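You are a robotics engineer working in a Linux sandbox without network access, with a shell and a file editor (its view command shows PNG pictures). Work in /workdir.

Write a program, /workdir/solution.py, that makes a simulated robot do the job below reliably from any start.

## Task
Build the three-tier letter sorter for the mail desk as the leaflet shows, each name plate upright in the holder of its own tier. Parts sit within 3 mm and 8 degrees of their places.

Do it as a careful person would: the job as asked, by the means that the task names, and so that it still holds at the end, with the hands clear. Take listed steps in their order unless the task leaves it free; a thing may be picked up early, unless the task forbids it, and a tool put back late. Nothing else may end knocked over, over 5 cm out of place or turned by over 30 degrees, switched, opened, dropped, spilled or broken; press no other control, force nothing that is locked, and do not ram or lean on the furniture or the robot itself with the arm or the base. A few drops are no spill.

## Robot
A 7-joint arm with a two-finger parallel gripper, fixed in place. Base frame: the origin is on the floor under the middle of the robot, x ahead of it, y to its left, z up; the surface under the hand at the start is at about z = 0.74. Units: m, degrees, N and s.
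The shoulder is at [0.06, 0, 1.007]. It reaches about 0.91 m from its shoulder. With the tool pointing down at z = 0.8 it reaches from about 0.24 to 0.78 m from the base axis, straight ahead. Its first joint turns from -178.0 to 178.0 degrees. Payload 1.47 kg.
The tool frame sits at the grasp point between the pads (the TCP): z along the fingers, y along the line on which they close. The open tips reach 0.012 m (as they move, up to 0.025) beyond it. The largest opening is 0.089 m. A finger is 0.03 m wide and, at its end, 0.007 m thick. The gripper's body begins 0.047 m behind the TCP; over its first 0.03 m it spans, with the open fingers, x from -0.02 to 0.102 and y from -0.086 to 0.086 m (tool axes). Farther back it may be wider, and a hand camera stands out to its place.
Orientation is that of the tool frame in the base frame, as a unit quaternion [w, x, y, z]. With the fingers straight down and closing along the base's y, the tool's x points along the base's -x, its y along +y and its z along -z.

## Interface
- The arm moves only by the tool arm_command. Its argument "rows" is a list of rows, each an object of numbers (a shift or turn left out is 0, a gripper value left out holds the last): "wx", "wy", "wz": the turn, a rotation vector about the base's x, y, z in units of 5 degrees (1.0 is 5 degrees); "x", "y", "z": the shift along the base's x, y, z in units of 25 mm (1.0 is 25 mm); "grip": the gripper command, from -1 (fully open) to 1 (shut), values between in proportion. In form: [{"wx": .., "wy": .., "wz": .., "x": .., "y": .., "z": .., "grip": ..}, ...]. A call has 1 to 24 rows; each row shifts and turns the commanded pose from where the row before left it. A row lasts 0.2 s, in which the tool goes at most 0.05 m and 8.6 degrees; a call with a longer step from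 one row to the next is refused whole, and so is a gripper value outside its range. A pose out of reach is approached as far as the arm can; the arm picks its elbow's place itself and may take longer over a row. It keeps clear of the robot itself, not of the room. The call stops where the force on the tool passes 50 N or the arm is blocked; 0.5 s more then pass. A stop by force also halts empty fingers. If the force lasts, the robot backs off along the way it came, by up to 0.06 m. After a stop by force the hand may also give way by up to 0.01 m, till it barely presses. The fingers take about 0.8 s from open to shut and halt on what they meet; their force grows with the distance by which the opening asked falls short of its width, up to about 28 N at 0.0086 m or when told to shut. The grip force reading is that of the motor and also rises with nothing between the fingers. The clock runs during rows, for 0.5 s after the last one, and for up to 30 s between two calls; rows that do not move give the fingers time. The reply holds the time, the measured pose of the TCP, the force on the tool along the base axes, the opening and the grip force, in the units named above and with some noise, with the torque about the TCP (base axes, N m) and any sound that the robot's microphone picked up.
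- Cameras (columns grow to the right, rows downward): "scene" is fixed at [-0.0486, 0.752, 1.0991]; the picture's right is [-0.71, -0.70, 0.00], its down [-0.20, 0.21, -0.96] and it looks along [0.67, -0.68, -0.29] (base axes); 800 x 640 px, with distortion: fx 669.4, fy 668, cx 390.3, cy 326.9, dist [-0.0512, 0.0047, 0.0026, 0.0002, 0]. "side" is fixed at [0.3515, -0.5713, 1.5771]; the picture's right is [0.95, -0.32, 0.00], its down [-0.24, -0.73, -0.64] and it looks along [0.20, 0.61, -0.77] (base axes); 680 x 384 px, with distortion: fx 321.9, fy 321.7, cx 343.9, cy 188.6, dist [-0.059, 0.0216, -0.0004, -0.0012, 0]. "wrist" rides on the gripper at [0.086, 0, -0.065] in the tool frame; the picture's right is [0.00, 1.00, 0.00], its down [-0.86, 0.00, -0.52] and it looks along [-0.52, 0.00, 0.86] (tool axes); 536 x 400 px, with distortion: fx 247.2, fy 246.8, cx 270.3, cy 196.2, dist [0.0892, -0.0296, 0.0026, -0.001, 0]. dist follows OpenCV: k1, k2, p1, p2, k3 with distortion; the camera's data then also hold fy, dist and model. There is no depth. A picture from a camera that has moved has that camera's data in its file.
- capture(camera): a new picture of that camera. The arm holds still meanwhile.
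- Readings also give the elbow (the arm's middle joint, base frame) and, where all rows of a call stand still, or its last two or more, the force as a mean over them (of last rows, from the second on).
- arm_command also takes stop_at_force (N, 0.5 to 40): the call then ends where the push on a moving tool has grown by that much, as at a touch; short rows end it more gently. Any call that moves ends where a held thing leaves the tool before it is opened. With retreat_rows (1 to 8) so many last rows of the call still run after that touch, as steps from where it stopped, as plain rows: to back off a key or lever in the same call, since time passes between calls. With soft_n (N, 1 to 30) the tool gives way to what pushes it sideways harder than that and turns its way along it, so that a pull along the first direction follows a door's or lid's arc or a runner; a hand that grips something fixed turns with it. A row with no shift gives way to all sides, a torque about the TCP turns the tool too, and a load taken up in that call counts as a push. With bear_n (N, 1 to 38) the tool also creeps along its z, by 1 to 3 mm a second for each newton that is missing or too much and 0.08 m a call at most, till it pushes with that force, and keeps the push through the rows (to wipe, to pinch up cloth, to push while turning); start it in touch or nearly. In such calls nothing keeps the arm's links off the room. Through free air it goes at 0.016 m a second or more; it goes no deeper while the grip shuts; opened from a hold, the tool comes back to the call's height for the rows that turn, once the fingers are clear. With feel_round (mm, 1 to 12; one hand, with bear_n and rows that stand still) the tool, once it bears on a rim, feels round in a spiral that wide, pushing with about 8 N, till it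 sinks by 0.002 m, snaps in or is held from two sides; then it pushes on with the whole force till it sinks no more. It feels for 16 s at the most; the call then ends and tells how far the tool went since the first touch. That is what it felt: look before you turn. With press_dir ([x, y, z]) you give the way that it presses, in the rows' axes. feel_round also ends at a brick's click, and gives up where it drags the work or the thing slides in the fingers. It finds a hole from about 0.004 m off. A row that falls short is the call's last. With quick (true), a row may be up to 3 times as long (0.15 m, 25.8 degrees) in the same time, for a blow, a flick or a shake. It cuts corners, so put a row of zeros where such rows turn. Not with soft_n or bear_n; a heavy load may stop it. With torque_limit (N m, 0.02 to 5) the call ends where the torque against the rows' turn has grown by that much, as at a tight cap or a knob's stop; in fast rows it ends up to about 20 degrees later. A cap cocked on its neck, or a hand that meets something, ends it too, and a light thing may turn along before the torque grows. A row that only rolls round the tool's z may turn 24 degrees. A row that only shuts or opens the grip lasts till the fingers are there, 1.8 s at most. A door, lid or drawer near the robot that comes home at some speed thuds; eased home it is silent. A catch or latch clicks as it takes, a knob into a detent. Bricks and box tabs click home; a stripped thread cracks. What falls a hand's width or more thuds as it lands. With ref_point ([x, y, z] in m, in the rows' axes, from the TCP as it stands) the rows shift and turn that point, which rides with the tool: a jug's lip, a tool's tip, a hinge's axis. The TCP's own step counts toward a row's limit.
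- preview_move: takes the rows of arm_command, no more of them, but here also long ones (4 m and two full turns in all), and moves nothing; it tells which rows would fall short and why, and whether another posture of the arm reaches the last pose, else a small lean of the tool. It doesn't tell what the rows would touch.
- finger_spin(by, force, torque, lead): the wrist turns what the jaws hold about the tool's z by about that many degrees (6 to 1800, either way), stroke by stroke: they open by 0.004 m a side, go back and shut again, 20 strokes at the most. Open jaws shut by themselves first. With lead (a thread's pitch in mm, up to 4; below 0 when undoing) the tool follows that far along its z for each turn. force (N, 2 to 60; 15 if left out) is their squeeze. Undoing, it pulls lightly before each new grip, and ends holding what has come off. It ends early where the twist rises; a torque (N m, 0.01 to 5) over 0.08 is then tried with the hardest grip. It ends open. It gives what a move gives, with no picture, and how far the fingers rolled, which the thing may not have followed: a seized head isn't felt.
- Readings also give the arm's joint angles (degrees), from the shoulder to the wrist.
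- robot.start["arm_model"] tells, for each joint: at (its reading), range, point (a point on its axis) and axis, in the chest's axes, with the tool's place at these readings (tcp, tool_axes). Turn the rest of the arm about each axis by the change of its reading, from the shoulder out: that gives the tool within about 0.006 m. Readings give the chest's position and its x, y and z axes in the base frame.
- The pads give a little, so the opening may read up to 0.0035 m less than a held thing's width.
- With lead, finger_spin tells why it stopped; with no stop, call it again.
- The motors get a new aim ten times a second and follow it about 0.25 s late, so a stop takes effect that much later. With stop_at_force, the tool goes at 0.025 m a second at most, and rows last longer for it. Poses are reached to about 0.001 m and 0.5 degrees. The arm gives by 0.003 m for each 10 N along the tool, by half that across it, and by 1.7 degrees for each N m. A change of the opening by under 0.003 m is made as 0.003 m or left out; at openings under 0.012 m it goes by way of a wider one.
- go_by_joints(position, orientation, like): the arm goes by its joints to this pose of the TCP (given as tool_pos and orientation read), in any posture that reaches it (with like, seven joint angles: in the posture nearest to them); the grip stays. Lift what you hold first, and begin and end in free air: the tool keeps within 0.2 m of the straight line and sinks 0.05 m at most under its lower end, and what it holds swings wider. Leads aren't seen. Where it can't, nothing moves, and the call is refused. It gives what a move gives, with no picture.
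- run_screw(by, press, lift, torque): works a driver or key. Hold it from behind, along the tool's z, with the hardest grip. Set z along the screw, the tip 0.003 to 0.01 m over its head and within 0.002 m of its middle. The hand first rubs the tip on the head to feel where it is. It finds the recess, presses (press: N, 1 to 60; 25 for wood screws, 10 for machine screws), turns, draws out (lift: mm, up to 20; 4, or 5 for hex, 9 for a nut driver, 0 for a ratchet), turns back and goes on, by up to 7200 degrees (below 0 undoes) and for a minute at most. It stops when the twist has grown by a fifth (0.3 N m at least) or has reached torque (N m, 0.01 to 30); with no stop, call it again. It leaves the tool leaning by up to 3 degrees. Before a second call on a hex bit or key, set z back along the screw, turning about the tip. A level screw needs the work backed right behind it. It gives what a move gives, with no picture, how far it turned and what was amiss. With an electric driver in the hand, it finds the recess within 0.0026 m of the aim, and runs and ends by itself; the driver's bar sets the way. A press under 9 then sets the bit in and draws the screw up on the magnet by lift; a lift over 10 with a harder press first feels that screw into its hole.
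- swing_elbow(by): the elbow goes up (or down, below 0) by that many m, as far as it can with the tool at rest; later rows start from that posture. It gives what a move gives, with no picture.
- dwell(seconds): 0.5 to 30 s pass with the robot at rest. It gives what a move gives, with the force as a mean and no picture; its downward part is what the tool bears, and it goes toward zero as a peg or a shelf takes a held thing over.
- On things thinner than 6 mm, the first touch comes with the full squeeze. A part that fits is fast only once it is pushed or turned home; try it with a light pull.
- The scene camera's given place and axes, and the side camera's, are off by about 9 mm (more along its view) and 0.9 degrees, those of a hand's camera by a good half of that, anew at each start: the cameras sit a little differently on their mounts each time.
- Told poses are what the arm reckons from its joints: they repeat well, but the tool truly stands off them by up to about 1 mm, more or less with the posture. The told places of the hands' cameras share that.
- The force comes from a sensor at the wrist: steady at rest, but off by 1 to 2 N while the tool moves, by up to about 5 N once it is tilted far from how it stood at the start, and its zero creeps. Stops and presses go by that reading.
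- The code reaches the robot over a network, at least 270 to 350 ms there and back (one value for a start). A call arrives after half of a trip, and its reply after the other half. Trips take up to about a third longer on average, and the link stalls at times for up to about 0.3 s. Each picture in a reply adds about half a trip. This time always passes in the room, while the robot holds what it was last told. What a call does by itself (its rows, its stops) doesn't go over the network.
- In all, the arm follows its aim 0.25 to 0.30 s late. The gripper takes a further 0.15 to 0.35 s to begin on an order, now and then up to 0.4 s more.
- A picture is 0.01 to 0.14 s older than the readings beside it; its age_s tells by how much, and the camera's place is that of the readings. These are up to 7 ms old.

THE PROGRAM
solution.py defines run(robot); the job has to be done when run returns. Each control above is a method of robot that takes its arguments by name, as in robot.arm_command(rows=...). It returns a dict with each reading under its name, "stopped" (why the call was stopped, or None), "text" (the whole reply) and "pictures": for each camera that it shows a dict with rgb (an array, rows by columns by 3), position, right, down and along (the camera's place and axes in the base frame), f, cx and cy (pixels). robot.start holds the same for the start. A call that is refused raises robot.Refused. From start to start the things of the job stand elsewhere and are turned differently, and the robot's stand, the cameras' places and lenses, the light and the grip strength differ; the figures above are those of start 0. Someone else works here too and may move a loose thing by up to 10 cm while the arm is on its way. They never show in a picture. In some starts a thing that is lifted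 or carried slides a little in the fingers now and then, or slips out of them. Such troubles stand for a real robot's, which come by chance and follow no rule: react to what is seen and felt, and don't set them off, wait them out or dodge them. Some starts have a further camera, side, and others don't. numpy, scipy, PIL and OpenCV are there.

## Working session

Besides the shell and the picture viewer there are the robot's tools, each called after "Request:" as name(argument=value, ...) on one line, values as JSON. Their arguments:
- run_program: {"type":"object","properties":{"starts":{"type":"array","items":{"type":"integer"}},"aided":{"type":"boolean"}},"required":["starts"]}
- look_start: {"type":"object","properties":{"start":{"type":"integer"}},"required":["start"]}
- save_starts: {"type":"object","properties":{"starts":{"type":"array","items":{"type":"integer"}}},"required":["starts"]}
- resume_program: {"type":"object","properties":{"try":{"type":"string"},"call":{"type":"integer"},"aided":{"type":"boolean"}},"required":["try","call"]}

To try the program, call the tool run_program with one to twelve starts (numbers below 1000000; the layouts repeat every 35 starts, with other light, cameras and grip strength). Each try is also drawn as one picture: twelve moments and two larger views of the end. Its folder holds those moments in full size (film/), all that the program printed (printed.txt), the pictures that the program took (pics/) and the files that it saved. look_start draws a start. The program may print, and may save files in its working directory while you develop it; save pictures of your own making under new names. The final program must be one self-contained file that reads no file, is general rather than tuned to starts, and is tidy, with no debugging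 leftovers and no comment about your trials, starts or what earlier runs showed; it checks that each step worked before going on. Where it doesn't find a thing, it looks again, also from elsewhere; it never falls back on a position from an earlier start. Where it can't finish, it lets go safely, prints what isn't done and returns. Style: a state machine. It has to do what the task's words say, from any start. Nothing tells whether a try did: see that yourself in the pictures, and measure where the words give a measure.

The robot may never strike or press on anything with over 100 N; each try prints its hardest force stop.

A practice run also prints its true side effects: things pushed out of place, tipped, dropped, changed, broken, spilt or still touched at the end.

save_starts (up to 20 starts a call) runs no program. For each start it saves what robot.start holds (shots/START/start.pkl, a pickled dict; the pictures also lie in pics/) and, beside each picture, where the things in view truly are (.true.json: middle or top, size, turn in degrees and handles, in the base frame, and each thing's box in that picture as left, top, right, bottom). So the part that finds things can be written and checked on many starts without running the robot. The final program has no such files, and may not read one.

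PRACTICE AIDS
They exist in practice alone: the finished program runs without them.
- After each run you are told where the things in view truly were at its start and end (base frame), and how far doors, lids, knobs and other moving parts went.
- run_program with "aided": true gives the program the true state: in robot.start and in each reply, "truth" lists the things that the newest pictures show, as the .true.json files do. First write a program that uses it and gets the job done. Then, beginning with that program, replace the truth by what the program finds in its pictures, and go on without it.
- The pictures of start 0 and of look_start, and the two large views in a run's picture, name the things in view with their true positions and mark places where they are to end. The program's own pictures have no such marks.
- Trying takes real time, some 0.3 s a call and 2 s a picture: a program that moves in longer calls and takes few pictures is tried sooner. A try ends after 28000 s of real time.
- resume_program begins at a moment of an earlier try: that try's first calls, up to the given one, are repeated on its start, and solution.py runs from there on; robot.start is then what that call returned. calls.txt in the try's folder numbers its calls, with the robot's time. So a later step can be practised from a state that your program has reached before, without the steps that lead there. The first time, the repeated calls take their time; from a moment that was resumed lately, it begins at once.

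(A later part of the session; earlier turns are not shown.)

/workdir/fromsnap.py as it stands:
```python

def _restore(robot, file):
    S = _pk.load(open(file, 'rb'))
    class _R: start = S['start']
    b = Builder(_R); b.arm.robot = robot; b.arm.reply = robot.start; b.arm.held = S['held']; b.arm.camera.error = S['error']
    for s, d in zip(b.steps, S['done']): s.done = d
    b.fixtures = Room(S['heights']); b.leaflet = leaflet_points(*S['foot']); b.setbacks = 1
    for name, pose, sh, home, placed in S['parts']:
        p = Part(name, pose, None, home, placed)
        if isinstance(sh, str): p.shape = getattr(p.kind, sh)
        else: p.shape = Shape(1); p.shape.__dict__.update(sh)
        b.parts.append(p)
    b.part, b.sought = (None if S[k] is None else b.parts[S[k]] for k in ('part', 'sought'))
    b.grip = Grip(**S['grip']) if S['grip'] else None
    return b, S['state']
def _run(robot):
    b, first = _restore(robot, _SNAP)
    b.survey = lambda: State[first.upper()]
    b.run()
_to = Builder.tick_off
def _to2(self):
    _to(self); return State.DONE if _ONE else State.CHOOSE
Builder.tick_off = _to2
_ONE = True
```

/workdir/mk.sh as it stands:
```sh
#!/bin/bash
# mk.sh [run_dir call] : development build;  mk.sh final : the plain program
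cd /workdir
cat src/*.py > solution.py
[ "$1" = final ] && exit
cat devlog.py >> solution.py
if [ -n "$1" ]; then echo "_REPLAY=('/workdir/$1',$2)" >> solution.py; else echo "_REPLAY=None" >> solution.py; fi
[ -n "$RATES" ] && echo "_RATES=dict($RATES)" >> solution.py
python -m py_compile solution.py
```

```bash
cd /workdir && cat src/g_task.py
```

```text
# ---------------------------------------------------------------- the state machine

class State(Enum):
    SURVEY = auto()
    TAKE_STOCK = auto()
    CALIBRATE = auto()
    CHOOSE = auto()
    INSPECT = auto()
    GRASP = auto()
    AIM = auto()
    INSERT = auto()
    RELEASE = auto()
    VERIFY = auto()
    TICK_OFF = auto()
    PROBE = auto()
    LOST = auto()
    SEARCH = auto()
    DRAG = auto()
    SET_DOWN = auto()
    FINISH = auto()
    GIVE_UP = auto()
    DONE = auto()


SURVEY_Z = 1.13
LOWEST_TRAVEL_Z = 0.835
MOST_SETBACKS = 18      # within one step of the leaflet
AWKWARD = 280           # the cost of a grip that is likely to fail


def aloft(pose, lean=0):
    """An easy pose of the hand high over the table, near the given one, with the fingers swung outward by `lean`."""
    outward = pose[:2, 3] - SHOULDER[:2]
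    x, y = SHOULDER[:2] + unit(outward) * np.clip(np.linalg.norm(outward), 0.3, 0.48)
    return hand_pose((x, y, SURVEY_Z), heading(outward), lean) @ turn(z=-wrist_turn(pose))


def within_reach(pose):
    return 0.15 < gap_across(pose[:, 3], SHOULDER) < 0.87


def backed_off(pose, distance):
    """The tool pose farther up, on the way along which open fingers slide past a part."""
    return shift(*(distance * square_to(Z, pose[:3, 1]))) @ pose


def cheapest(options):
    return min(options, key=lambda option: option[0])[1]


class Builder:
    def __init__(self, robot):
        self.arm = Arm(robot)
        self.steps = leaflet_steps()
        self.parts = []
        self.fixtures = Room()
        self.leaflet = np.empty((0, 3))     # where it may stand at the nearest
        self.sightings = []     # of the tiers, till the camera is calibrated
        self.part = None        # the one being worked on
        self.grip = None
        self.stroke = None      # where the tool starts to drag the part, and how it shifts
        self.sought = None      # the part that was last searched for
        self.failed = []        # tool poses that did not work in this step
        self.attempts = []      # (state, the part's pose) for each grasp and drag in this step
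        self.setbacks = 0
        self.stalls = 0
        self.trouble = ""

    def run(self):
        state = State.SURVEY
        while state is not State.DONE:
            try:
                state = getattr(self, state.name.lower())()
            except Dropped:
                state = State.LOST
            except (self.arm.robot.Refused, ValueError, cv2.error) as error:
                state = State.DONE if state is State.GIVE_UP else self.fail(f"{state.name} failed ({error})")

    def fail(self, trouble):
        self.trouble = trouble
        return State.GIVE_UP

    def setback(self, trouble, remedy):
        self.setbacks += 1
        if self.setbacks > MOST_SETBACKS:
            return self.fail(trouble)
        print(f"Setback: {trouble}.")
        return remedy

    def look_for(self, part, trouble):
        self.sought = part
        return self.setback(trouble, State.SEARCH)

    # ------------------------------------------------------------ what is known

    @property
    def step(self):
        return next((step for step in self.steps if not step.done), None)

    @property
    def tier(self):
        return self.named(self.step.tier)

    @property
    def seat(self):
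        return self.tier.pose @ self.step.seat

    def named(self, name):
        return next(part for part in self.parts if part.name == name)

    def spare(self, name):
        return [part for part in self.parts if part.name == name and not part.placed]

    def lacking(self, name):
        return sum(step.name == name and not step.done for step in self.steps) - len(self.spare(name))

    def room(self, without=None):
        hidden = (without, self.part if self.arm.held else None)
        return self.fixtures.plus(self.leaflet, *(part.hull for part in self.parts if part not in hidden))

    def screens(self, without=None):
        return [(part.shape, part.pose) for part in self.parts if part is not without and part.kind is TIERS]

    def is_seated(self, part):
        too_high = part.hull[:, 2].max() - apply(self.seat, part.shape.hull)[:, 2].max()
        aside = gap_across(part.pose[:, 3], self.seat[:, 3])
        return aside < 3 * MM and lean_of(part.pose) < 6 and -6 * MM < too_high < 2.5 * MM

    def strain(self, room, pose, opening):
        repeats = sum(gap(pose, other) < 6 * MM and angle_of(way_between(pose, other)) < 12 for other in self.failed)
        return room.strain(pose, opening) + 150 * repeats

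    def tried_here(self, state):
        return sum(tried is state and gap(pose, self.part.pose) < 0.01 for tried, pose in self.attempts)

    def seatings(self, grip):
        """The tool's pose for each way round that the part may go into its seat."""
        poses = [self.seat @ symmetry @ grip.hold for symmetry in self.part.kind.symmetries]
        return [pose for pose in poses if pose[2, 2] < -0.5]

    def nearest_seating(self):
        return cheapest((np.linalg.norm(way_between(self.arm.pose, pose)), pose) for pose in self.seatings(self.grip))

    def grip_cost(self, room, pose, grip):
        onward = min(self.strain(room, goal, grip.opening) for goal in self.seatings(grip)) if grip.ready else 0
        return grip.cost + self.strain(room, pose @ grip.hold, grip.opening) + onward

    def possible_grips(self, part):
        kind = part.kind
        if is_upright(part.pose) or kind is TIERS:
            return upright_grips(kind)
        for tier in self.parts:
            if tier.kind is TIERS and kind.righting:
                flat = laid_flat(kind, part.pose, tier.pose[2, 3] + FLOOR_Z)
                inside = (abs(apply(inv(tier.pose), flat[:3, 3])[:2]) < (0.115, 0.08)).all()
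                low = part.hull[:, 2].max() < flat[2, 3] + kind.width / 2 + 5 * MM
                if inside and low and gap(flat, part.pose) < 3 * MM:
                    part.pose = flat
                    return righting_grips(kind) + pinches(part)
        return pinches(part)

    def best_grip(self, room, part):
        """(cost, grip), or no grip at all."""
        options = [(self.grip_cost(room, part.pose, grip), grip) for grip in self.possible_grips(part)]
        return min(options, key=lambda option: option[0], default=(np.inf, None))

    def best_stroke(self, room, part):
        """(cost, stroke) of dragging a fallen part; the cost includes that of the grip afterward."""
        starts, options = sorted(pressing_places(part), key=lambda pose: self.strain(room, pose, 0))[:20], []
        for way in dragging_ways(part):
            dragged = replace(part, pose=at_rest(part.kind, way @ part.pose, part.hull[:, 2].min()))
            core = 0.6 * dragged.hull + 0.4 * dragged.hull.mean(0)
            afterward = self.best_grip(room, dragged)[0] + 1500 * (room.intrusion(core, 0) > 3 * MM).mean()
            options += [(afterward + (self.strain(room, start, 0) + room.strain(way @ start, 0)) / 2, (start, way))
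                        for start in starts]
        return min(options, key=lambda option: option[0])

    # ------------------------------------------------------------ moving and looking

    def travel(self, goal, opening=None):
        """Straight moves wind the joints up; when that is in the way, they are unwound high over the table."""
        if not self.arm.wound_up and self.fly(goal, opening) and not self.arm.flipped:
            return True
        if self.arm.flipped:
            self.fly(aloft(self.arm.pose, lean=55))
            self.arm.unflip()
        self.fly(aloft(self.arm.pose))
        self.arm.straighten(aloft(goal))
        return self.fly(goal, opening)

    def fly(self, goal, opening=None):
        """Takes the hand, and what it holds, to a pose over everything on the way."""
        start, pace = self.arm.pose, FAST
        hull = hand_shape(round(max(self.arm.opening, opening or 0), 3)).hull
        if self.arm.held:
            hull = np.vstack([hull, apply(inv(self.grip.hold), self.part.shape.hull)])
            pace = STEADY if self.part.kind is TIERS else FAST
        turned = max(abs(wrist_turn(goal) - wrist_turn(start)), angle_of(way_between(start, goal)))
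        count = int(max(gap_across(start[:, 3], goal[:, 3]) / (0.8 * pace), turned / min(7, 250 * pace)) + 0.7)
        legs, last = [], start[2, 3]
        if count:
            room, needed = self.room(), []
            path = [blend(start, goal, share) for share in np.linspace(0, 1, count + 1)]
            for pose in path:
                points = apply(pose, hull)
                lift = max(room.intrusion(points, 28 * MM).max() + 20 * MM, LOWEST_TRAVEL_Z - points[:, 2].min(), 0)
                needed.append(pose[2, 3] + lift)
            heights = np.minimum(np.maximum.accumulate(needed), np.maximum.accumulate(needed[::-1])[::-1])
            legs = [(shift(z=height - pose[2, 3]) @ pose, pace) for pose, height in zip(path, heights)]
            last = heights[-1]
        above = shift(z=np.clip(last - goal[2, 3], 0, 0.04)) @ goal
        return self.arm.move(*legs, (above, pace), (goal, STEADY), (goal, STEADY), opening=opening)

    def view_of(self, point, distance, yaw, pitch):
        """A picture with `point` in its middle, from as nearly that distance and pitch as is safe."""
        room, options = self.room(), []
        for farther, more in itertools.product(np.arange(0, 0.25, 0.04), (0, 15, 30, 45, -15)):
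            eye = hand_pose((0, 0, 0), yaw, pitch + more) @ self.arm.camera.mount
            pose = hand_pose(point - eye[:3, 3] - (distance + farther) * eye[:3, 2], yaw, pitch + more)
            options.append((room.strain(shift(z=-0.02) @ pose, FULL_OPENING) + 100 * farther + abs(more) / 3, pose))
        self.travel(cheapest(options), None if self.arm.held else FULL_OPENING)
        return self.look()

    def look(self):
        view = self.arm.look()
        if self.arm.held:
            view.fingers = view.fingers.joined(self.part.shape, inv(self.grip.hold))
        return view

    def refit(self, part, view, screens=()):
        """Measures a standing part anew, near where it was.  False if the picture shows that it is not there."""
        twists = grid(span(0.006, 0.001), span(0.006, 0.001), rz=(0,) if part.kind is RISERS else span(2, 1))
        errors = spread(2, 2, 0.7, 0.2, 0.2, 2) if lean_of(part.pose) < 3 else spread(2, 2, 2, 1, 1, 1)
        result = locate([view], part.shape, plumb(part.pose), errors, twists, [*self.screens(part), *screens])
        if result.count > 30 and result.support > part.kind.convincing:
            part.pose = result.pose
        return result.count <= 30 or result.support > part.kind.convincing

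    def sight_tier(self, part, view):
        """Adds a picture of a tier to those that measure the camera's mounting.  True if it is there."""
        result = locate([view], TRAY, part.pose, FLAT, grid(span(0.008, 0.002), span(0.008, 0.002), span(0.006, 0.003)))
        if result.support > 0.5:
            self.sightings.append((part.name, view, inv(view.pose) @ result.pose))
            self.adjust_camera()
        return result.support > 0.4

    def adjust_camera(self):
        tiers = [part for part in self.parts if part.kind is TIERS]
        rough = {tier.name: level(tier.pose) for tier in tiers}
        for tier in tiers:
            rough[tier.name][2, 3] = TABLE_Z if tier.placed else BOARD_Z
        poses = calibrate(self.arm.camera, self.sightings, rough)
        for tier in tiers:
            tier.pose = tier.home = poses[tier.name]

    def stored_parts(self, views, centre):
        """(support, part) for all that looks like a lacking part of the kit."""
        place, finds = (views, centre, 0.27, self.screens()), []
        for name in sorted({step.name for step in self.steps if self.lacking(step.name)}):
            kind = KINDS[name.split()[-1]]
            fits = (find_risers(*place) if kind is RISERS else find_hoops(*place) if kind is HOOPS
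                    else find_plates(*place, name.split()[0]))
            finds += [(result.support, Part(name, result.pose, kind.stored, result.pose)) for result in fits]
        return finds

    def add_likeliest(self, finds):
        """Lists as many parts as are lacking, the clearest first, and returns the least support among them."""
        least = 1.0
        for support, part in sorted(finds, key=lambda find: -find[0]):
            if self.lacking(part.name) and within_reach(part.pose) and not self.room().engulfs(part.hull, 2 * MM):
                self.parts.append(part)
                least = support
        return least

    # ------------------------------------------------------------ getting to know the scene

    def survey(self):
        """Finds the three tiers from high above."""
        self.arm.rise((SURVEY_Z - self.arm.height, FAST))
        stations, found = [(0.5, 0.3), (0.52, 0.06), (0.5, -0.18), (0.38, -0.2), (0.38, 0.35), (0.6, 0.1)], []
        for number, (x, y) in enumerate(stations):
            self.travel(hand_pose((x, y, SURVEY_Z), bearing((x, y)) / 2, 18))
            view = self.look()
            found += [(f"{colour} tier", view, result) for colour, result in find_trays(view, (x, y), 0.25).items()]
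            best = {}
            for name, _, result in sorted(found, key=lambda entry: -entry[2].support):
                if all(gap(result.pose, pose) > 0.16 for pose in best.values()):
                    best.setdefault(name, result.pose)
            if number >= 2 and len(best) == 3:
                self.parts = [Part(name, pose, TRAY, pose, placed=name == "black tier") for name, pose in best.items()]
                self.sightings = [(name, view, inv(view.pose) @ result.pose) for name, view, result in found
                                  if gap(result.pose @ shift(x=0.1), best[name] @ shift(x=0.1)) < 0.025]
                self.adjust_camera()
                self.leaflet = leaflet_points(max(tier.pose[0, 3] for tier in self.parts) + 0.145,
                                              best["black tier"][1, 3])
                return State.TAKE_STOCK
        return self.fail("not all three tiers were found")

    def take_stock(self):
        """Finds the small parts on the boards beside the base tier, from more sides while any is lacking."""
        base, known, finds = self.named("black tier"), self.parts, []
        for swings in ((-60, 60), (-15, 105), (-105, 15)):
            self.parts = list(known)
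            for tier in (self.named("white tier"), self.named("blue tier")):
                side = np.sign(tier.home[1, 3] - base.home[1, 3])
                centre = tier.home[:3, 3] + (-0.03, 0.05 * side, 0.02)
                views = [self.view_of(centre, 0.3, bearing(centre) + swing * side, 12) for swing in swings]
                if self.sightings and not any([self.sight_tier(tier, view) for view in views]):
                    return self.setback(f"the {tier.name} is not where it was", State.SURVEY)
< truncated lines 311-346 >
...lf.best_grip(room, part)
        cost += 80 * self.tried_here(State.GRASP)
        if cost > AWKWARD and part.kind.spots and not is_upright(part.pose):
            dragging_cost, self.stroke = self.best_stroke(room, part)
            if dragging_cost + 150 * self.tried_here(State.DRAG) < cost:
                return State.DRAG
        if self.grip is None:
            return self.look_for(part, f"the {part.name} offers no grip")
        before, just_found, self.sought = part.pose, self.sought is part, None
        if not self.travel(backed_off(part.pose @ self.grip.hold, 0.05), self.grip.opening):
            self.failed.append(part.pose @ self.grip.hold)
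            return self.setback(f"the hand did not get over the {part.name}", State.INSPECT)
        if self.grip.ready and not self.grip.grounded and not self.refit(part, self.look()) and not just_found:
            return self.look_for(part, f"the {part.name} is not where it was")
        if gap(part.pose, before) > 6 * MM:
            return self.setback(f"the {part.name} stands a little aside", State.INSPECT)
        return State.GRASP

    def reach_round(self):
        """Brings the open fingers round the part; the floor under a fallen one is found by touch."""
        arm, part, grip = self.arm, self.part, self.grip
        goal = part.pose @ grip.hold
        if not grip.grounded:
            arrived = arm.move((backed_off(goal, 0.04), STEADY), (goal, 5 * MM), touch=8)
            near_enough = not arrived and not grip.ready and gap(arm.pose, goal) < 6 * MM
            if near_enough:
                grip.hold = inv(part.pose) @ arm.pose
            return arrived or near_enough
        if not arm.move((backed_off(goal, 0.012), 5 * MM), (backed_off(goal, -0.008), CREEP / 2), touch=4):
            raised = apply(arm.pose, fingertips(arm.opening))[:, 2].min() - part.hull[:, 2].min()
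            if raised > 2 * MM + (0.15 if grip.ready else 0.45) * part.kind.width:
                return False
            part.pose = shift(z=raised) @ part.pose
        return arm.move((part.pose @ grip.hold, CREEP), (part.pose @ grip.hold, CREEP))

    def grasp(self):
        arm, part, grip = self.arm, self.part, self.grip
        part.pose = plumb(part.pose)
        self.attempts.append((State.GRASP, part.pose))
        reached = self.reach_round()
        if reached:
            arm.align(part.pose @ grip.hold, 0.03, 1 * MM)
        if not (reached and arm.shut(grip.width)):
            self.failed.append(part.pose @ grip.hold)
            self.let_go()
            return self.look_for(part, f"the fingers did not get hold of the {part.name}")
        left_by_the_pads = (1, 0, 1, 0, 1, 0)
        grip.hold = grip.hold @ twist(untwist(inv(part.pose @ grip.hold) @ arm.pose) * left_by_the_pads)
        if part.shape is not part.kind.shape:
            self.fixtures = self.fixtures.plus(part.hull[part.hull[:, 2] < BOARD_Z + 18.5 * MM])
        part.shape, self.stalls = part.kind.shape, 0
        arm.rise((4 * MM, SLOW), (25 * MM, 2 * SLOW))
        return State.AIM if grip.ready else State.SET_DOWN

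    def measure_hold(self, view):
        """Finds out how the part sits in the fingers, in which it may have sagged or slid down."""
        part, kind, grip = self.part, self.part.kind, self.grip
        sags = grid(y=span(0.001, 0.0005), ry=span(3, 0.5) if kind is TIERS else (0,),
                    rx=span(6, 0.5) if kind in (TIERS, HOOPS) else (0,))
        downward = np.r_[-view.tool[2, :3], 0, 0, 0]
        slides = np.outer(np.arange(-3, 15) * MM if kind in (TIERS, RISERS) else (0,), downward)
        result = locate([view], part.shape, view.tool @ inv(grip.hold), kind.play * (2 if grip.grounded else 1),
                        (sags + slides[:, None]).reshape(-1, 6), frame=grip.hold)
        grip.hold, part.pose = inv(result.pose) @ view.tool, result.pose

    def aim(self):
        """Brings the part over its seat, and measures both it and the seat in one picture."""
        part, kind, tier, room = self.part, self.part.kind, self.tier, self.room()
        goal = cheapest((self.strain(room, pose, self.grip.opening), pose) for pose in self.seatings(self.grip))
        inward = square_to((tier.pose - goal)[:3, 3], Z)
        clear_of_seat = (0.08 if kind is TIERS else 0 if self.grip.grounded else 0.03) * inward
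        if not self.travel(shift(*(clear_of_seat + (kind.depth + 0.022) * Z)) @ goal):
            self.failed.append(goal)
            return self.stall(f"the {part.name} did not get over its seat")
        view = self.arm.look()
        self.measure_hold(view)
        if not self.refit(tier, view, [(part.shape, part.pose)]):
            return self.look_for(tier, f"the {tier.name} is not where it was")
        return State.INSERT

    def stall(self, trouble):
        self.stalls += 1
        return self.setback(trouble, State.AIM if self.stalls < 4 else State.SET_DOWN)

    def insert(self):
        """Wobbles the part over the chamfer of its seat and pushes it down till it stops.

        A part that has slid in the fingers stops too high; it is home if it stops there twice.
        """
        arm, kind, push, goal = self.arm, self.part.kind, self.step.push, self.nearest_seating()
        entry = shift(z=kind.depth + 2 * MM) @ goal
        arm.move((shift(z=0.013) @ entry, 2 * SLOW))
        if not arm.move((entry, kind.pace), (entry, kind.pace), touch=0.7 * push):
            return State.PROBE
        bottom, unloaded, stop = goal[2, 3], arm.force, 0.0
        guided = bottom + kind.depth - kind.chamfer
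        for radius in (0.8 * MM, 0.8 * MM, 1.2 * MM, 1.6 * MM):
            if not stop:
                arm.align(entry, kind.lever, 0.7 * MM)
            arm.wobble(min(max(arm.height - guided + 2 * MM, 3 * MM), arm.height - bottom), radius, touch=push)
            if arm.height < guided - MM:
                spare_force = 0.7 * push - max(0, (arm.force - unloaded)[2])
                if spare_force > 1:
                    arm.rise((bottom - 0.012 - arm.height, kind.pace), touch=spare_force)
                if arm.height < bottom - 8 * MM:
                    break
                if arm.height < bottom + 2 * MM or abs(arm.height - stop) < 0.5 * MM:
                    return State.RELEASE
                stop = arm.height
            load = arm.force - unloaded
            entry = shift(*(0.7 * MM * unit(load * (1, 1, 0)) * (np.linalg.norm(load[:2]) > 0.8))) @ entry
            entry[2, 3] = arm.height + (2.5 + 0.3 * max(0, load[2])) * MM
            arm.move((shift(z=entry[2, 3] - arm.height) @ arm.pose if stop else entry, SLOW))
        return State.PROBE

    def let_go(self):
        self.arm.open(self.grip.opening)
        self.arm.move((backed_off(self.arm.pose, 0.05), STEADY), (backed_off(self.arm.pose, 0.05), STEADY))

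    def release(self):
        self.part.pose = self.arm.pose @ inv(self.grip.hold)
        self.let_go()
        return State.VERIFY

    def verify(self):
        part = self.part
        result = fit_in_seat([self.look()], part.kind, self.seat, self.screens(part))
        part.pose = result.pose
        if result.support < part.kind.certain or not self.is_seated(part):
            return self.look_for(part, f"the {part.name} is not seen to be in its seat")
        return State.TICK_OFF

    def tick_off(self):
        part, step, tier = self.part, self.step, self.tier
        if part.kind is TIERS:
            part.pose = self.seat
        else:
            tier.shape = tier.shape.joined(part.shape, step.seat)
            self.parts.remove(part)
        part.placed = step.done = True
        self.failed, self.attempts, self.setbacks = [], [], 0
        return State.CHOOSE

    # ------------------------------------------------------------ putting things right

    def probe(self):
        """Touches the part down beside its seat, which tells how far it has slid in the fingers."""
        arm, grip, kind = self.arm, self.grip, self.part.kind
        beside = shift(*(7 * MM * self.tier.pose[:3, 0] + kind.depth * Z)) @ self.nearest_seating()
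        arm.rise((beside[2, 3] + 0.018 - arm.height, SLOW))
        arm.move((shift(z=0.018) @ beside, SLOW))
        if not arm.move((shift(z=-0.01) @ beside, kind.pace), touch=0.7 * self.step.push):
            grip.hold = inv(shift(z=beside[2, 3] - arm.height) @ arm.pose @ inv(grip.hold)) @ arm.pose
        arm.rise((0.02, 2 * SLOW))
        return self.stall(f"the {self.part.name} did not go in as expected")

    def lost(self):
        part = self.part
        part.pose = self.arm.pose @ inv(self.grip.hold)
        self.let_go()
        return self.look_for(part, f"the {part.name} has slipped out of the fingers")

    def search(self):
        """Looks from three sides for a part that has fallen or been moved, in ever wider rings."""
        part, kind = self.sought, self.sought.kind
        stack = [other for other in self.parts if part.placed and other.placed]
        others = [other for other in self.parts if other not in (part, self.part, *stack)]
        distance = 0.33 if kind is TIERS else 0.26
        rings = [(0, 0), (0, 0)] + [(radius, angle) for radius in (0.12, 0.24) for angle in range(0, 360, 60)]
        for number, (radius, angle) in enumerate(rings):
            centre = apply(shift(*part.pose[:3, 3]) @ turn(z=angle), radius * X)
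            centre[2] = min(centre[2], centre[2] + self.room(without=part).intrusion(centre[None], 0.04)[0])
            swings, pitch = ((-110, 0, 110), 12) if number != 1 else ((-70, 20, 70), -5)
            views = [self.view_of(centre, distance, bearing(centre) + swing, pitch) for swing in swings]
            if not stack and gap(self.tier.pose, shift(*centre)) < 0.16:
                self.follow_stack(views)
            room = self.fixtures.plus(*(other.hull for other in others))
            seats = [seat for seat in (part.home, self.seat) if not stack and gap_across(seat[:, 3], centre) < 0.07]
            pose = find_loose(views, part, centre, 0.07, room, others, seats)
            if pose is not None and within_reach(pose):
                return self.take_up_again(part, pose, stack)
        if kind is TIERS:
            return self.fail(f"the {part.name} was not found again")
        self.parts.remove(part)
        return self.setback(f"the {part.name} was not found again", State.CHOOSE)

    def follow_stack(self, views):
        """What falls or is fumbled for in a tier may nudge the stack."""
        tier, twists = self.tier, grid(span(0.012, 0.0015), span(0.012, 0.0015), rz=span(3, 1.5))
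        result = locate(views, tier.shape, tier.pose, spread(3, 3, 0.3, 0.05, 0.05, 2), twists, self.screens(tier))
        if result.support > 0.6:
            self.move_stack(result.pose)

    def move_stack(self, pose):
        """Notes where the stack's top tier now stands."""
        motion = plumb(pose) @ inv(self.tier.pose)
        for part in self.parts:
            if part.placed:
                part.pose = motion @ part.pose

    def take_up_again(self, part, pose, stack):
        if stack:
            self.move_stack(pose)
            return State.AIM if self.arm.held else State.CHOOSE
        at_home = gap(pose, part.home) < 4 * MM and is_upright(pose)
        part.pose, part.shape = pose, part.kind.stored if at_home else part.kind.shape
        return State.TICK_OFF if self.is_seated(part) else State.INSPECT

    def drag(self):
        """Presses shut fingertips on a fallen part and draws it to where they can get round it."""
        arm, part, (start, way) = self.arm, self.part, self.stroke
        self.attempts.append((State.DRAG, part.pose))
        self.failed.append(start)
        touched = (self.travel(shift(z=0.05) @ start, 0)
                   and not arm.move((shift(z=0.012) @ start, 5 * MM), (shift(z=-0.008) @ start, CREEP / 2), touch=3))
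        if touched and arm.height < start[2, 3] + 5 * MM:
            arm.move((way @ arm.pose, SLOW / 2), touch=8, bearing_down=4)
        arm.rise((3 * MM, CREEP), (0.05, STEADY))
        return self.look_for(part, f"the {part.name} lay too close to something to be gripped")

    def put_down(self):
        """Leaves the held part where it lies safely and can be taken afresh."""
        arm, part, grip, room = self.arm, self.part, self.grip, self.room()
        if part.kind is TIERS:
            options = [(0, part.home @ grip.hold)]
        elif part.kind is HOOPS:
            options = [(self.strain(room, pose, grip.opening)
                        + 3000 * max(0, room.intrusion(apply(pose @ inv(grip.hold), HOOP.hull), 4 * MM).max()), pose)
                       for pose in hanging_places(grip.hold, self.tier)]
        else:
            floor = self.tier.pose[2, 3] + FLOOR_Z
            options = [(self.strain(room, pose, grip.opening)
                        + min(self.grip_cost(room, laid_flat(part.kind, pose @ inv(grip.hold), floor), righting)
                              for righting in righting_grips(part.kind)), pose)
                       for pose in floor_places(part, grip.hold, self.tier)]
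        goal = cheapest(options)
        if not self.travel(shift(z=0.03) @ goal):
            self.failed.append(goal)
            return False
        arm.move((shift(z=0.012) @ goal, 5 * MM), (shift(z=-0.015) @ goal, 2 * CREEP), touch=5)
        part.pose = arm.pose @ inv(grip.hold)
        arm.rise((0.5 * MM, CREEP))
        self.let_go()
        return True

    def set_down(self):
        """A plate or riser is laid flat, a tier goes back to its board, and a hoop swings down to hang upright."""
        part = self.part
        if not self.put_down():
            return self.setback(f"the {part.name} did not get to a resting place", State.SET_DOWN)
        self.arm.wait(6 if part.kind is HOOPS else 1)
        if part.kind is HOOPS:
            part.pose = shift(*apply(part.pose, 0.059 * Z) - 0.059 * Z) @ turn(z=heading(part.pose[:3, 0]))
        return self.look_for(part, f"the {part.name} has to be taken afresh")

    # ------------------------------------------------------------ the end

    def finish(self):
        """Lifts the hand clear and takes a last look at the top tier with its plate and hoops."""
        top = self.named("white tier")
        stands = self.refit(top, self.view_of(top.pose[:3, 3] + 0.03 * Z, 0.3, bearing(top.pose[:3, 3]), 25))
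        self.fly(aloft(self.arm.pose))
        print("The letter sorter is built." if stands else "All steps are done, but the sorter has been moved.")
        return State.DONE

    def give_up(self):
        print(f"Stopped: {self.trouble}. Not done: {'; '.join(str(step) for step in self.steps if not step.done)}.")
        with contextlib.suppress(Dropped):
            if self.arm.held and not self.put_down():
                self.arm.rise((TABLE_Z - self.arm.height, SLOW), touch=5)
                self.let_go()
        self.fly(aloft(self.arm.pose))
        return State.DONE


def run(robot):
    Builder(robot).run()
```

```bash
cd /workdir && ls runs/044_start217/pics | grep png | sed -n 35,70p | tr '\n' ' '; echo; ls runs/044_start217/film; cat getsnap.py; cat mksnap.sh; cat devlog.py
```

```text
172_wrist.png 181_wrist.png 183_wrist.png 189_wrist.png 197_wrist.png 200_wrist.png 205_wrist.png 214_wrist.png 216_wrist.png 225_wrist.png 227_wrist.png 229_wrist.png 246_wrist.png 248_wrist.png 250_wrist.png 259_wrist.png 273_wrist.png 275_wrist.png 277_wrist.png 280_wrist.png 284_wrist.png 286_wrist.png 288_wrist.png 292_wrist.png 294_wrist.png 296_wrist.png 299_wrist.png 304_wrist.png 306_wrist.png 309_wrist.png 311_wrist.png 314_wrist.png 317_wrist.png 319_wrist.png 321_wrist.png 326_wrist.png 
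00_0s.png
01_40s.png
02_87s.png
03_114s.png
04_174s.png
05_251s.png
06_352s.png
07_497s.png
08_699s.png
09_823s.png
10_970s.png
11_1134s.png
"""getsnap.py RUN CALL: writes snaps/RUN_CALL.pkl"""
import gzip,pickle,sys,numpy as np
d,c=sys.argv[1],int(sys.argv[2])
S=next(S for z in pickle.load(open(f'runs/{d}/snaps.pkl','rb')) if (S:=pickle.loads(gzip.decompress(z)))['call']==c)
S['start']=pickle.load(open(f'runs/{d}/log.pkl','rb'))[0][2]
if 'foot' not in S:
    h=S['heights'];i,j=np.nonzero(h[-1:]>.9);mid=-.75+.002*(j.mean()+.5);k=np.nonzero(h[:,int(j.mean())]>.98)[0].min();foot=.002*(k+.5)-(h[k,int(j.mean())]-.74)/2.2
    h[int(foot/.002):,j.min():j.max()+1]=.74;S['foot']=(foot,mid)
print(S['state'],S['foot']);pickle.dump(S,open(f'snaps/{d}_{c}.pkl','wb'))
#!/bin/bash
cd /workdir; ./mk.sh; cat fromsnap.py >> solution.py; echo "_SNAP='/workdir/snaps/$1_$2.pkl'" >> solution.py; [ -n "$3" ] && echo "_ONE=False" >> solution.py; python -m py_compile solution.py


import pickle as _pk, time as _tm, sys as _sys
_TRACE = []; _ARMED = [None]; _DROPS = {}; _RNG = [None]
def _note(*a): _TRACE.append(' '.join(str(x) for x in a))
def _f(v, k=1): return np.array2string(np.asarray(v) * k, precision=1, suppress_small=True, max_line_width=200)
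_U = np.array([1e3, 1e3, 1e3, 57.3, 57.3, 57.3])
class _Logged:
    def __init__(s, robot, replay=None, upto=0):
        s._r = robot; s.replay = replay; s.upto = upto; s.start = replay[0][2] if replay else robot.start
        s.Refused = robot.Refused if robot else RuntimeError; s.log = [('start', {}, s.start, 0)]; s.t0 = _tm.time()
    def __getattr__(s, name):
        def call(**k):
            n = len(s.log)
            if n <= s.upto:
                if name == 'go_by_joints' and s.replay[n][0] != name: raise s.Refused('as in the log')
                assert s.replay[n][0] == name, (n, name, s.replay[n][0])
                k, r = s.replay[n][1:3]
            elif s._r is None: raise StopIteration
            elif name == 'arm_command' and _ARMED[0] is not None:
                rows = k['rows']; m = min(int(_ARMED[0] * len(rows)), 12); _ARMED[0] = None
                rows = [dict(x) for x in rows[:m + 2]]; rows[min(m, len(rows) - 1)]['grip'] = 1 - 2 * (_B[0].arm.opening + 0.014) / 0.0888
                r = s._r.arm_command(rows=rows + [{'z': 0}] * 4 + [{'z': 0, 'grip': 1}] + [{'z': 0}] * 4)
                r['stopped'] = 'stopped: the held thing left the tool (made up)'
            else:
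                try: r = getattr(s._r, name)(**k)
                except s.Refused as e: _note('  REFUSED', name, str(e)[:400]); raise
            s.log.append((name, k, r, _tm.time() - s.t0))
            if name == 'capture': _note(f'  #{n} capture')
            else: _note(f'  #{n}', name[:5], len(k.get('rows', ())), 't', r['t'], _f(r['tool_pos'], 1e3), 'F', r['ft_force'], 'w', round(r['grip_width'] * 1e3, 1), 'j3', r['joint angles'][2], (r['stopped'] or '')[:70])
            return r
        return call
_locate = locate
def locate(views, shape, guess, errors, twists, screens=(), blur=1.2, frame=np.eye(4)):
    r = _locate(views, shape, guess, errors, twists, screens, blur, frame)
    who = _sys._getframe(1).f_code.co_name
    if _ROBOT[0] is None: return r
    if who == 'fit_in_seat': who = _sys._getframe(2).f_code.co_name.strip('<>')
    if who not in ('find_trays', 'fit_loose'):
        _note(f'    {who} n={r.count} s={r.support:.2f} d', _f(untwist(inv(guess @ frame) @ r.pose @ frame) * _U), 'at', _f(r.pose[:3, 3], 1e3), round(yaw_of(r.pose), 1))
        if _ROBOT[0]._r is None: _FITS.append((who, len(_ROBOT[0].log) - 1, views, shape, guess, r, screens))
    return r
_find_loose = find_loose
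def find_loose(*a):
    p = _find_loose(*a); _note('    found', None if p is None else (_f(p[:3, 3], 1e3), _f(p[:3, 2]), round(yaw_of(p)))); return p
_setback = Builder.setback
def _sb(self, trouble, remedy): _note('!!', trouble); return _setback(self, trouble, remedy)
Builder.setback = _sb
_RATES = {}
_FITS, _ROBOT, _B = [], [None], [None]
def _wrap_state(name):
    f = getattr(Builder, name)
    def g(self):
        _B[0] = self; _note(name.upper(), self.step, f'[after call {len(_ROBOT[0].log) - 1}]')
        if name == 'aim' and _RATES and id(self.step) not in _DROPS:
            _DROPS[id(self.step)] = 1; a, b = _RNG[0].random(2)
            if a < _RATES.get(self.step.name.split()[-1], 0): _ARMED[0] = b
        if name == 'grasp': _note('    grip', self.part.name, 'ready', self.grip.ready, 'w', self.grip.width, 'cost', round(self.grip.cost), round(self.grip_cost(self.room(self.part), self.part.pose, self.grip)), 'lean', round(lean_of(self.part.pose @ self.grip.hold)), 'part', _f(self.part.pose[:3, 3], 1e3), _f(self.part.pose[:3, 2]))
        if name == 'insert': _note('    goal', self.part.name.replace(' ', '_'), *self.nearest_seating().ravel().round(5))
        return f(self)
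    setattr(Builder, name, g)
for _s in State:
    if _s is not State.DONE: _wrap_state(_s.name.lower())
_run = run
def run(robot):
    _ROBOT[0] = r = _Logged(robot, _pk.load(open(_REPLAY[0] + '/log.pkl', 'rb')), _REPLAY[1]) if _REPLAY else _Logged(robot)
    _RNG[0] = np.random.default_rng(int(r.start['pictures']['wrist']['rgb'].astype(int).sum()) if 'wrist' in r.start['pictures'] else 0)
    try:
        _run(r)
    finally:
        _pk.dump(_SNAPS, open('snaps.pkl', 'wb')); _pk.dump(r.log, open('log.pkl', 'wb')); open('trace.txt', 'w').write('\n'.join(_TRACE) + '\n')
_best_stroke = getattr(Builder, 'best_stroke', None)
def _bs(self, room, part):
    r = _best_stroke(self, room, part); _note('    stroke cost', round(r[0]), 'vs grip', round(min(self.best_grip(room, part)[0], 9999)), 'start', _f(r[1][0][:3, 3], 1e3), round(yaw_of(r[1][0])), 'way', _f(r[1][1][:3, 3], 1e3), 'part', _f(part.pose[:3, 3], 1e3), _f(part.pose[:3, 2])); return r
Builder.best_stroke = _bs
import gzip as _gz
_SNAPS = []
def _snapshot(b, state):
    sh = lambda p: 'shape' if p.shape is p.kind.shape else 'stored' if p.shape is p.kind.stored else dict(p.shape.__dict__)
    ix = lambda p: b.parts.index(p) if p in b.parts else None
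    _SNAPS.append(_gz.compress(_pk.dumps(dict(call=len(_ROBOT[0].log) - 1, state=state, reply={k: v for k, v in b.arm.reply.items() if k != 'pictures'}, held=b.arm.held, error=b.arm.camera.error, done=[s.done for s in b.steps], heights=b.fixtures.heights, foot=(b.leaflet[:, 0].min(), b.leaflet[:, 1].mean()), failed=list(b.failed),
        parts=[(p.name, p.pose, sh(p), p.home, p.placed) for p in b.parts], part=ix(b.part), sought=ix(b.sought), grip=dict(b.grip.__dict__) if b.grip else None)), 1))
def _snap_state(name):
    f = getattr(Builder, name)
    def g(b):
        if b.setbacks: _snapshot(b, name)
        return f(b)
    setattr(Builder, name, g)
for _s in ('inspect', 'grasp', 'search', 'set_down'): _snap_state(_s)
```

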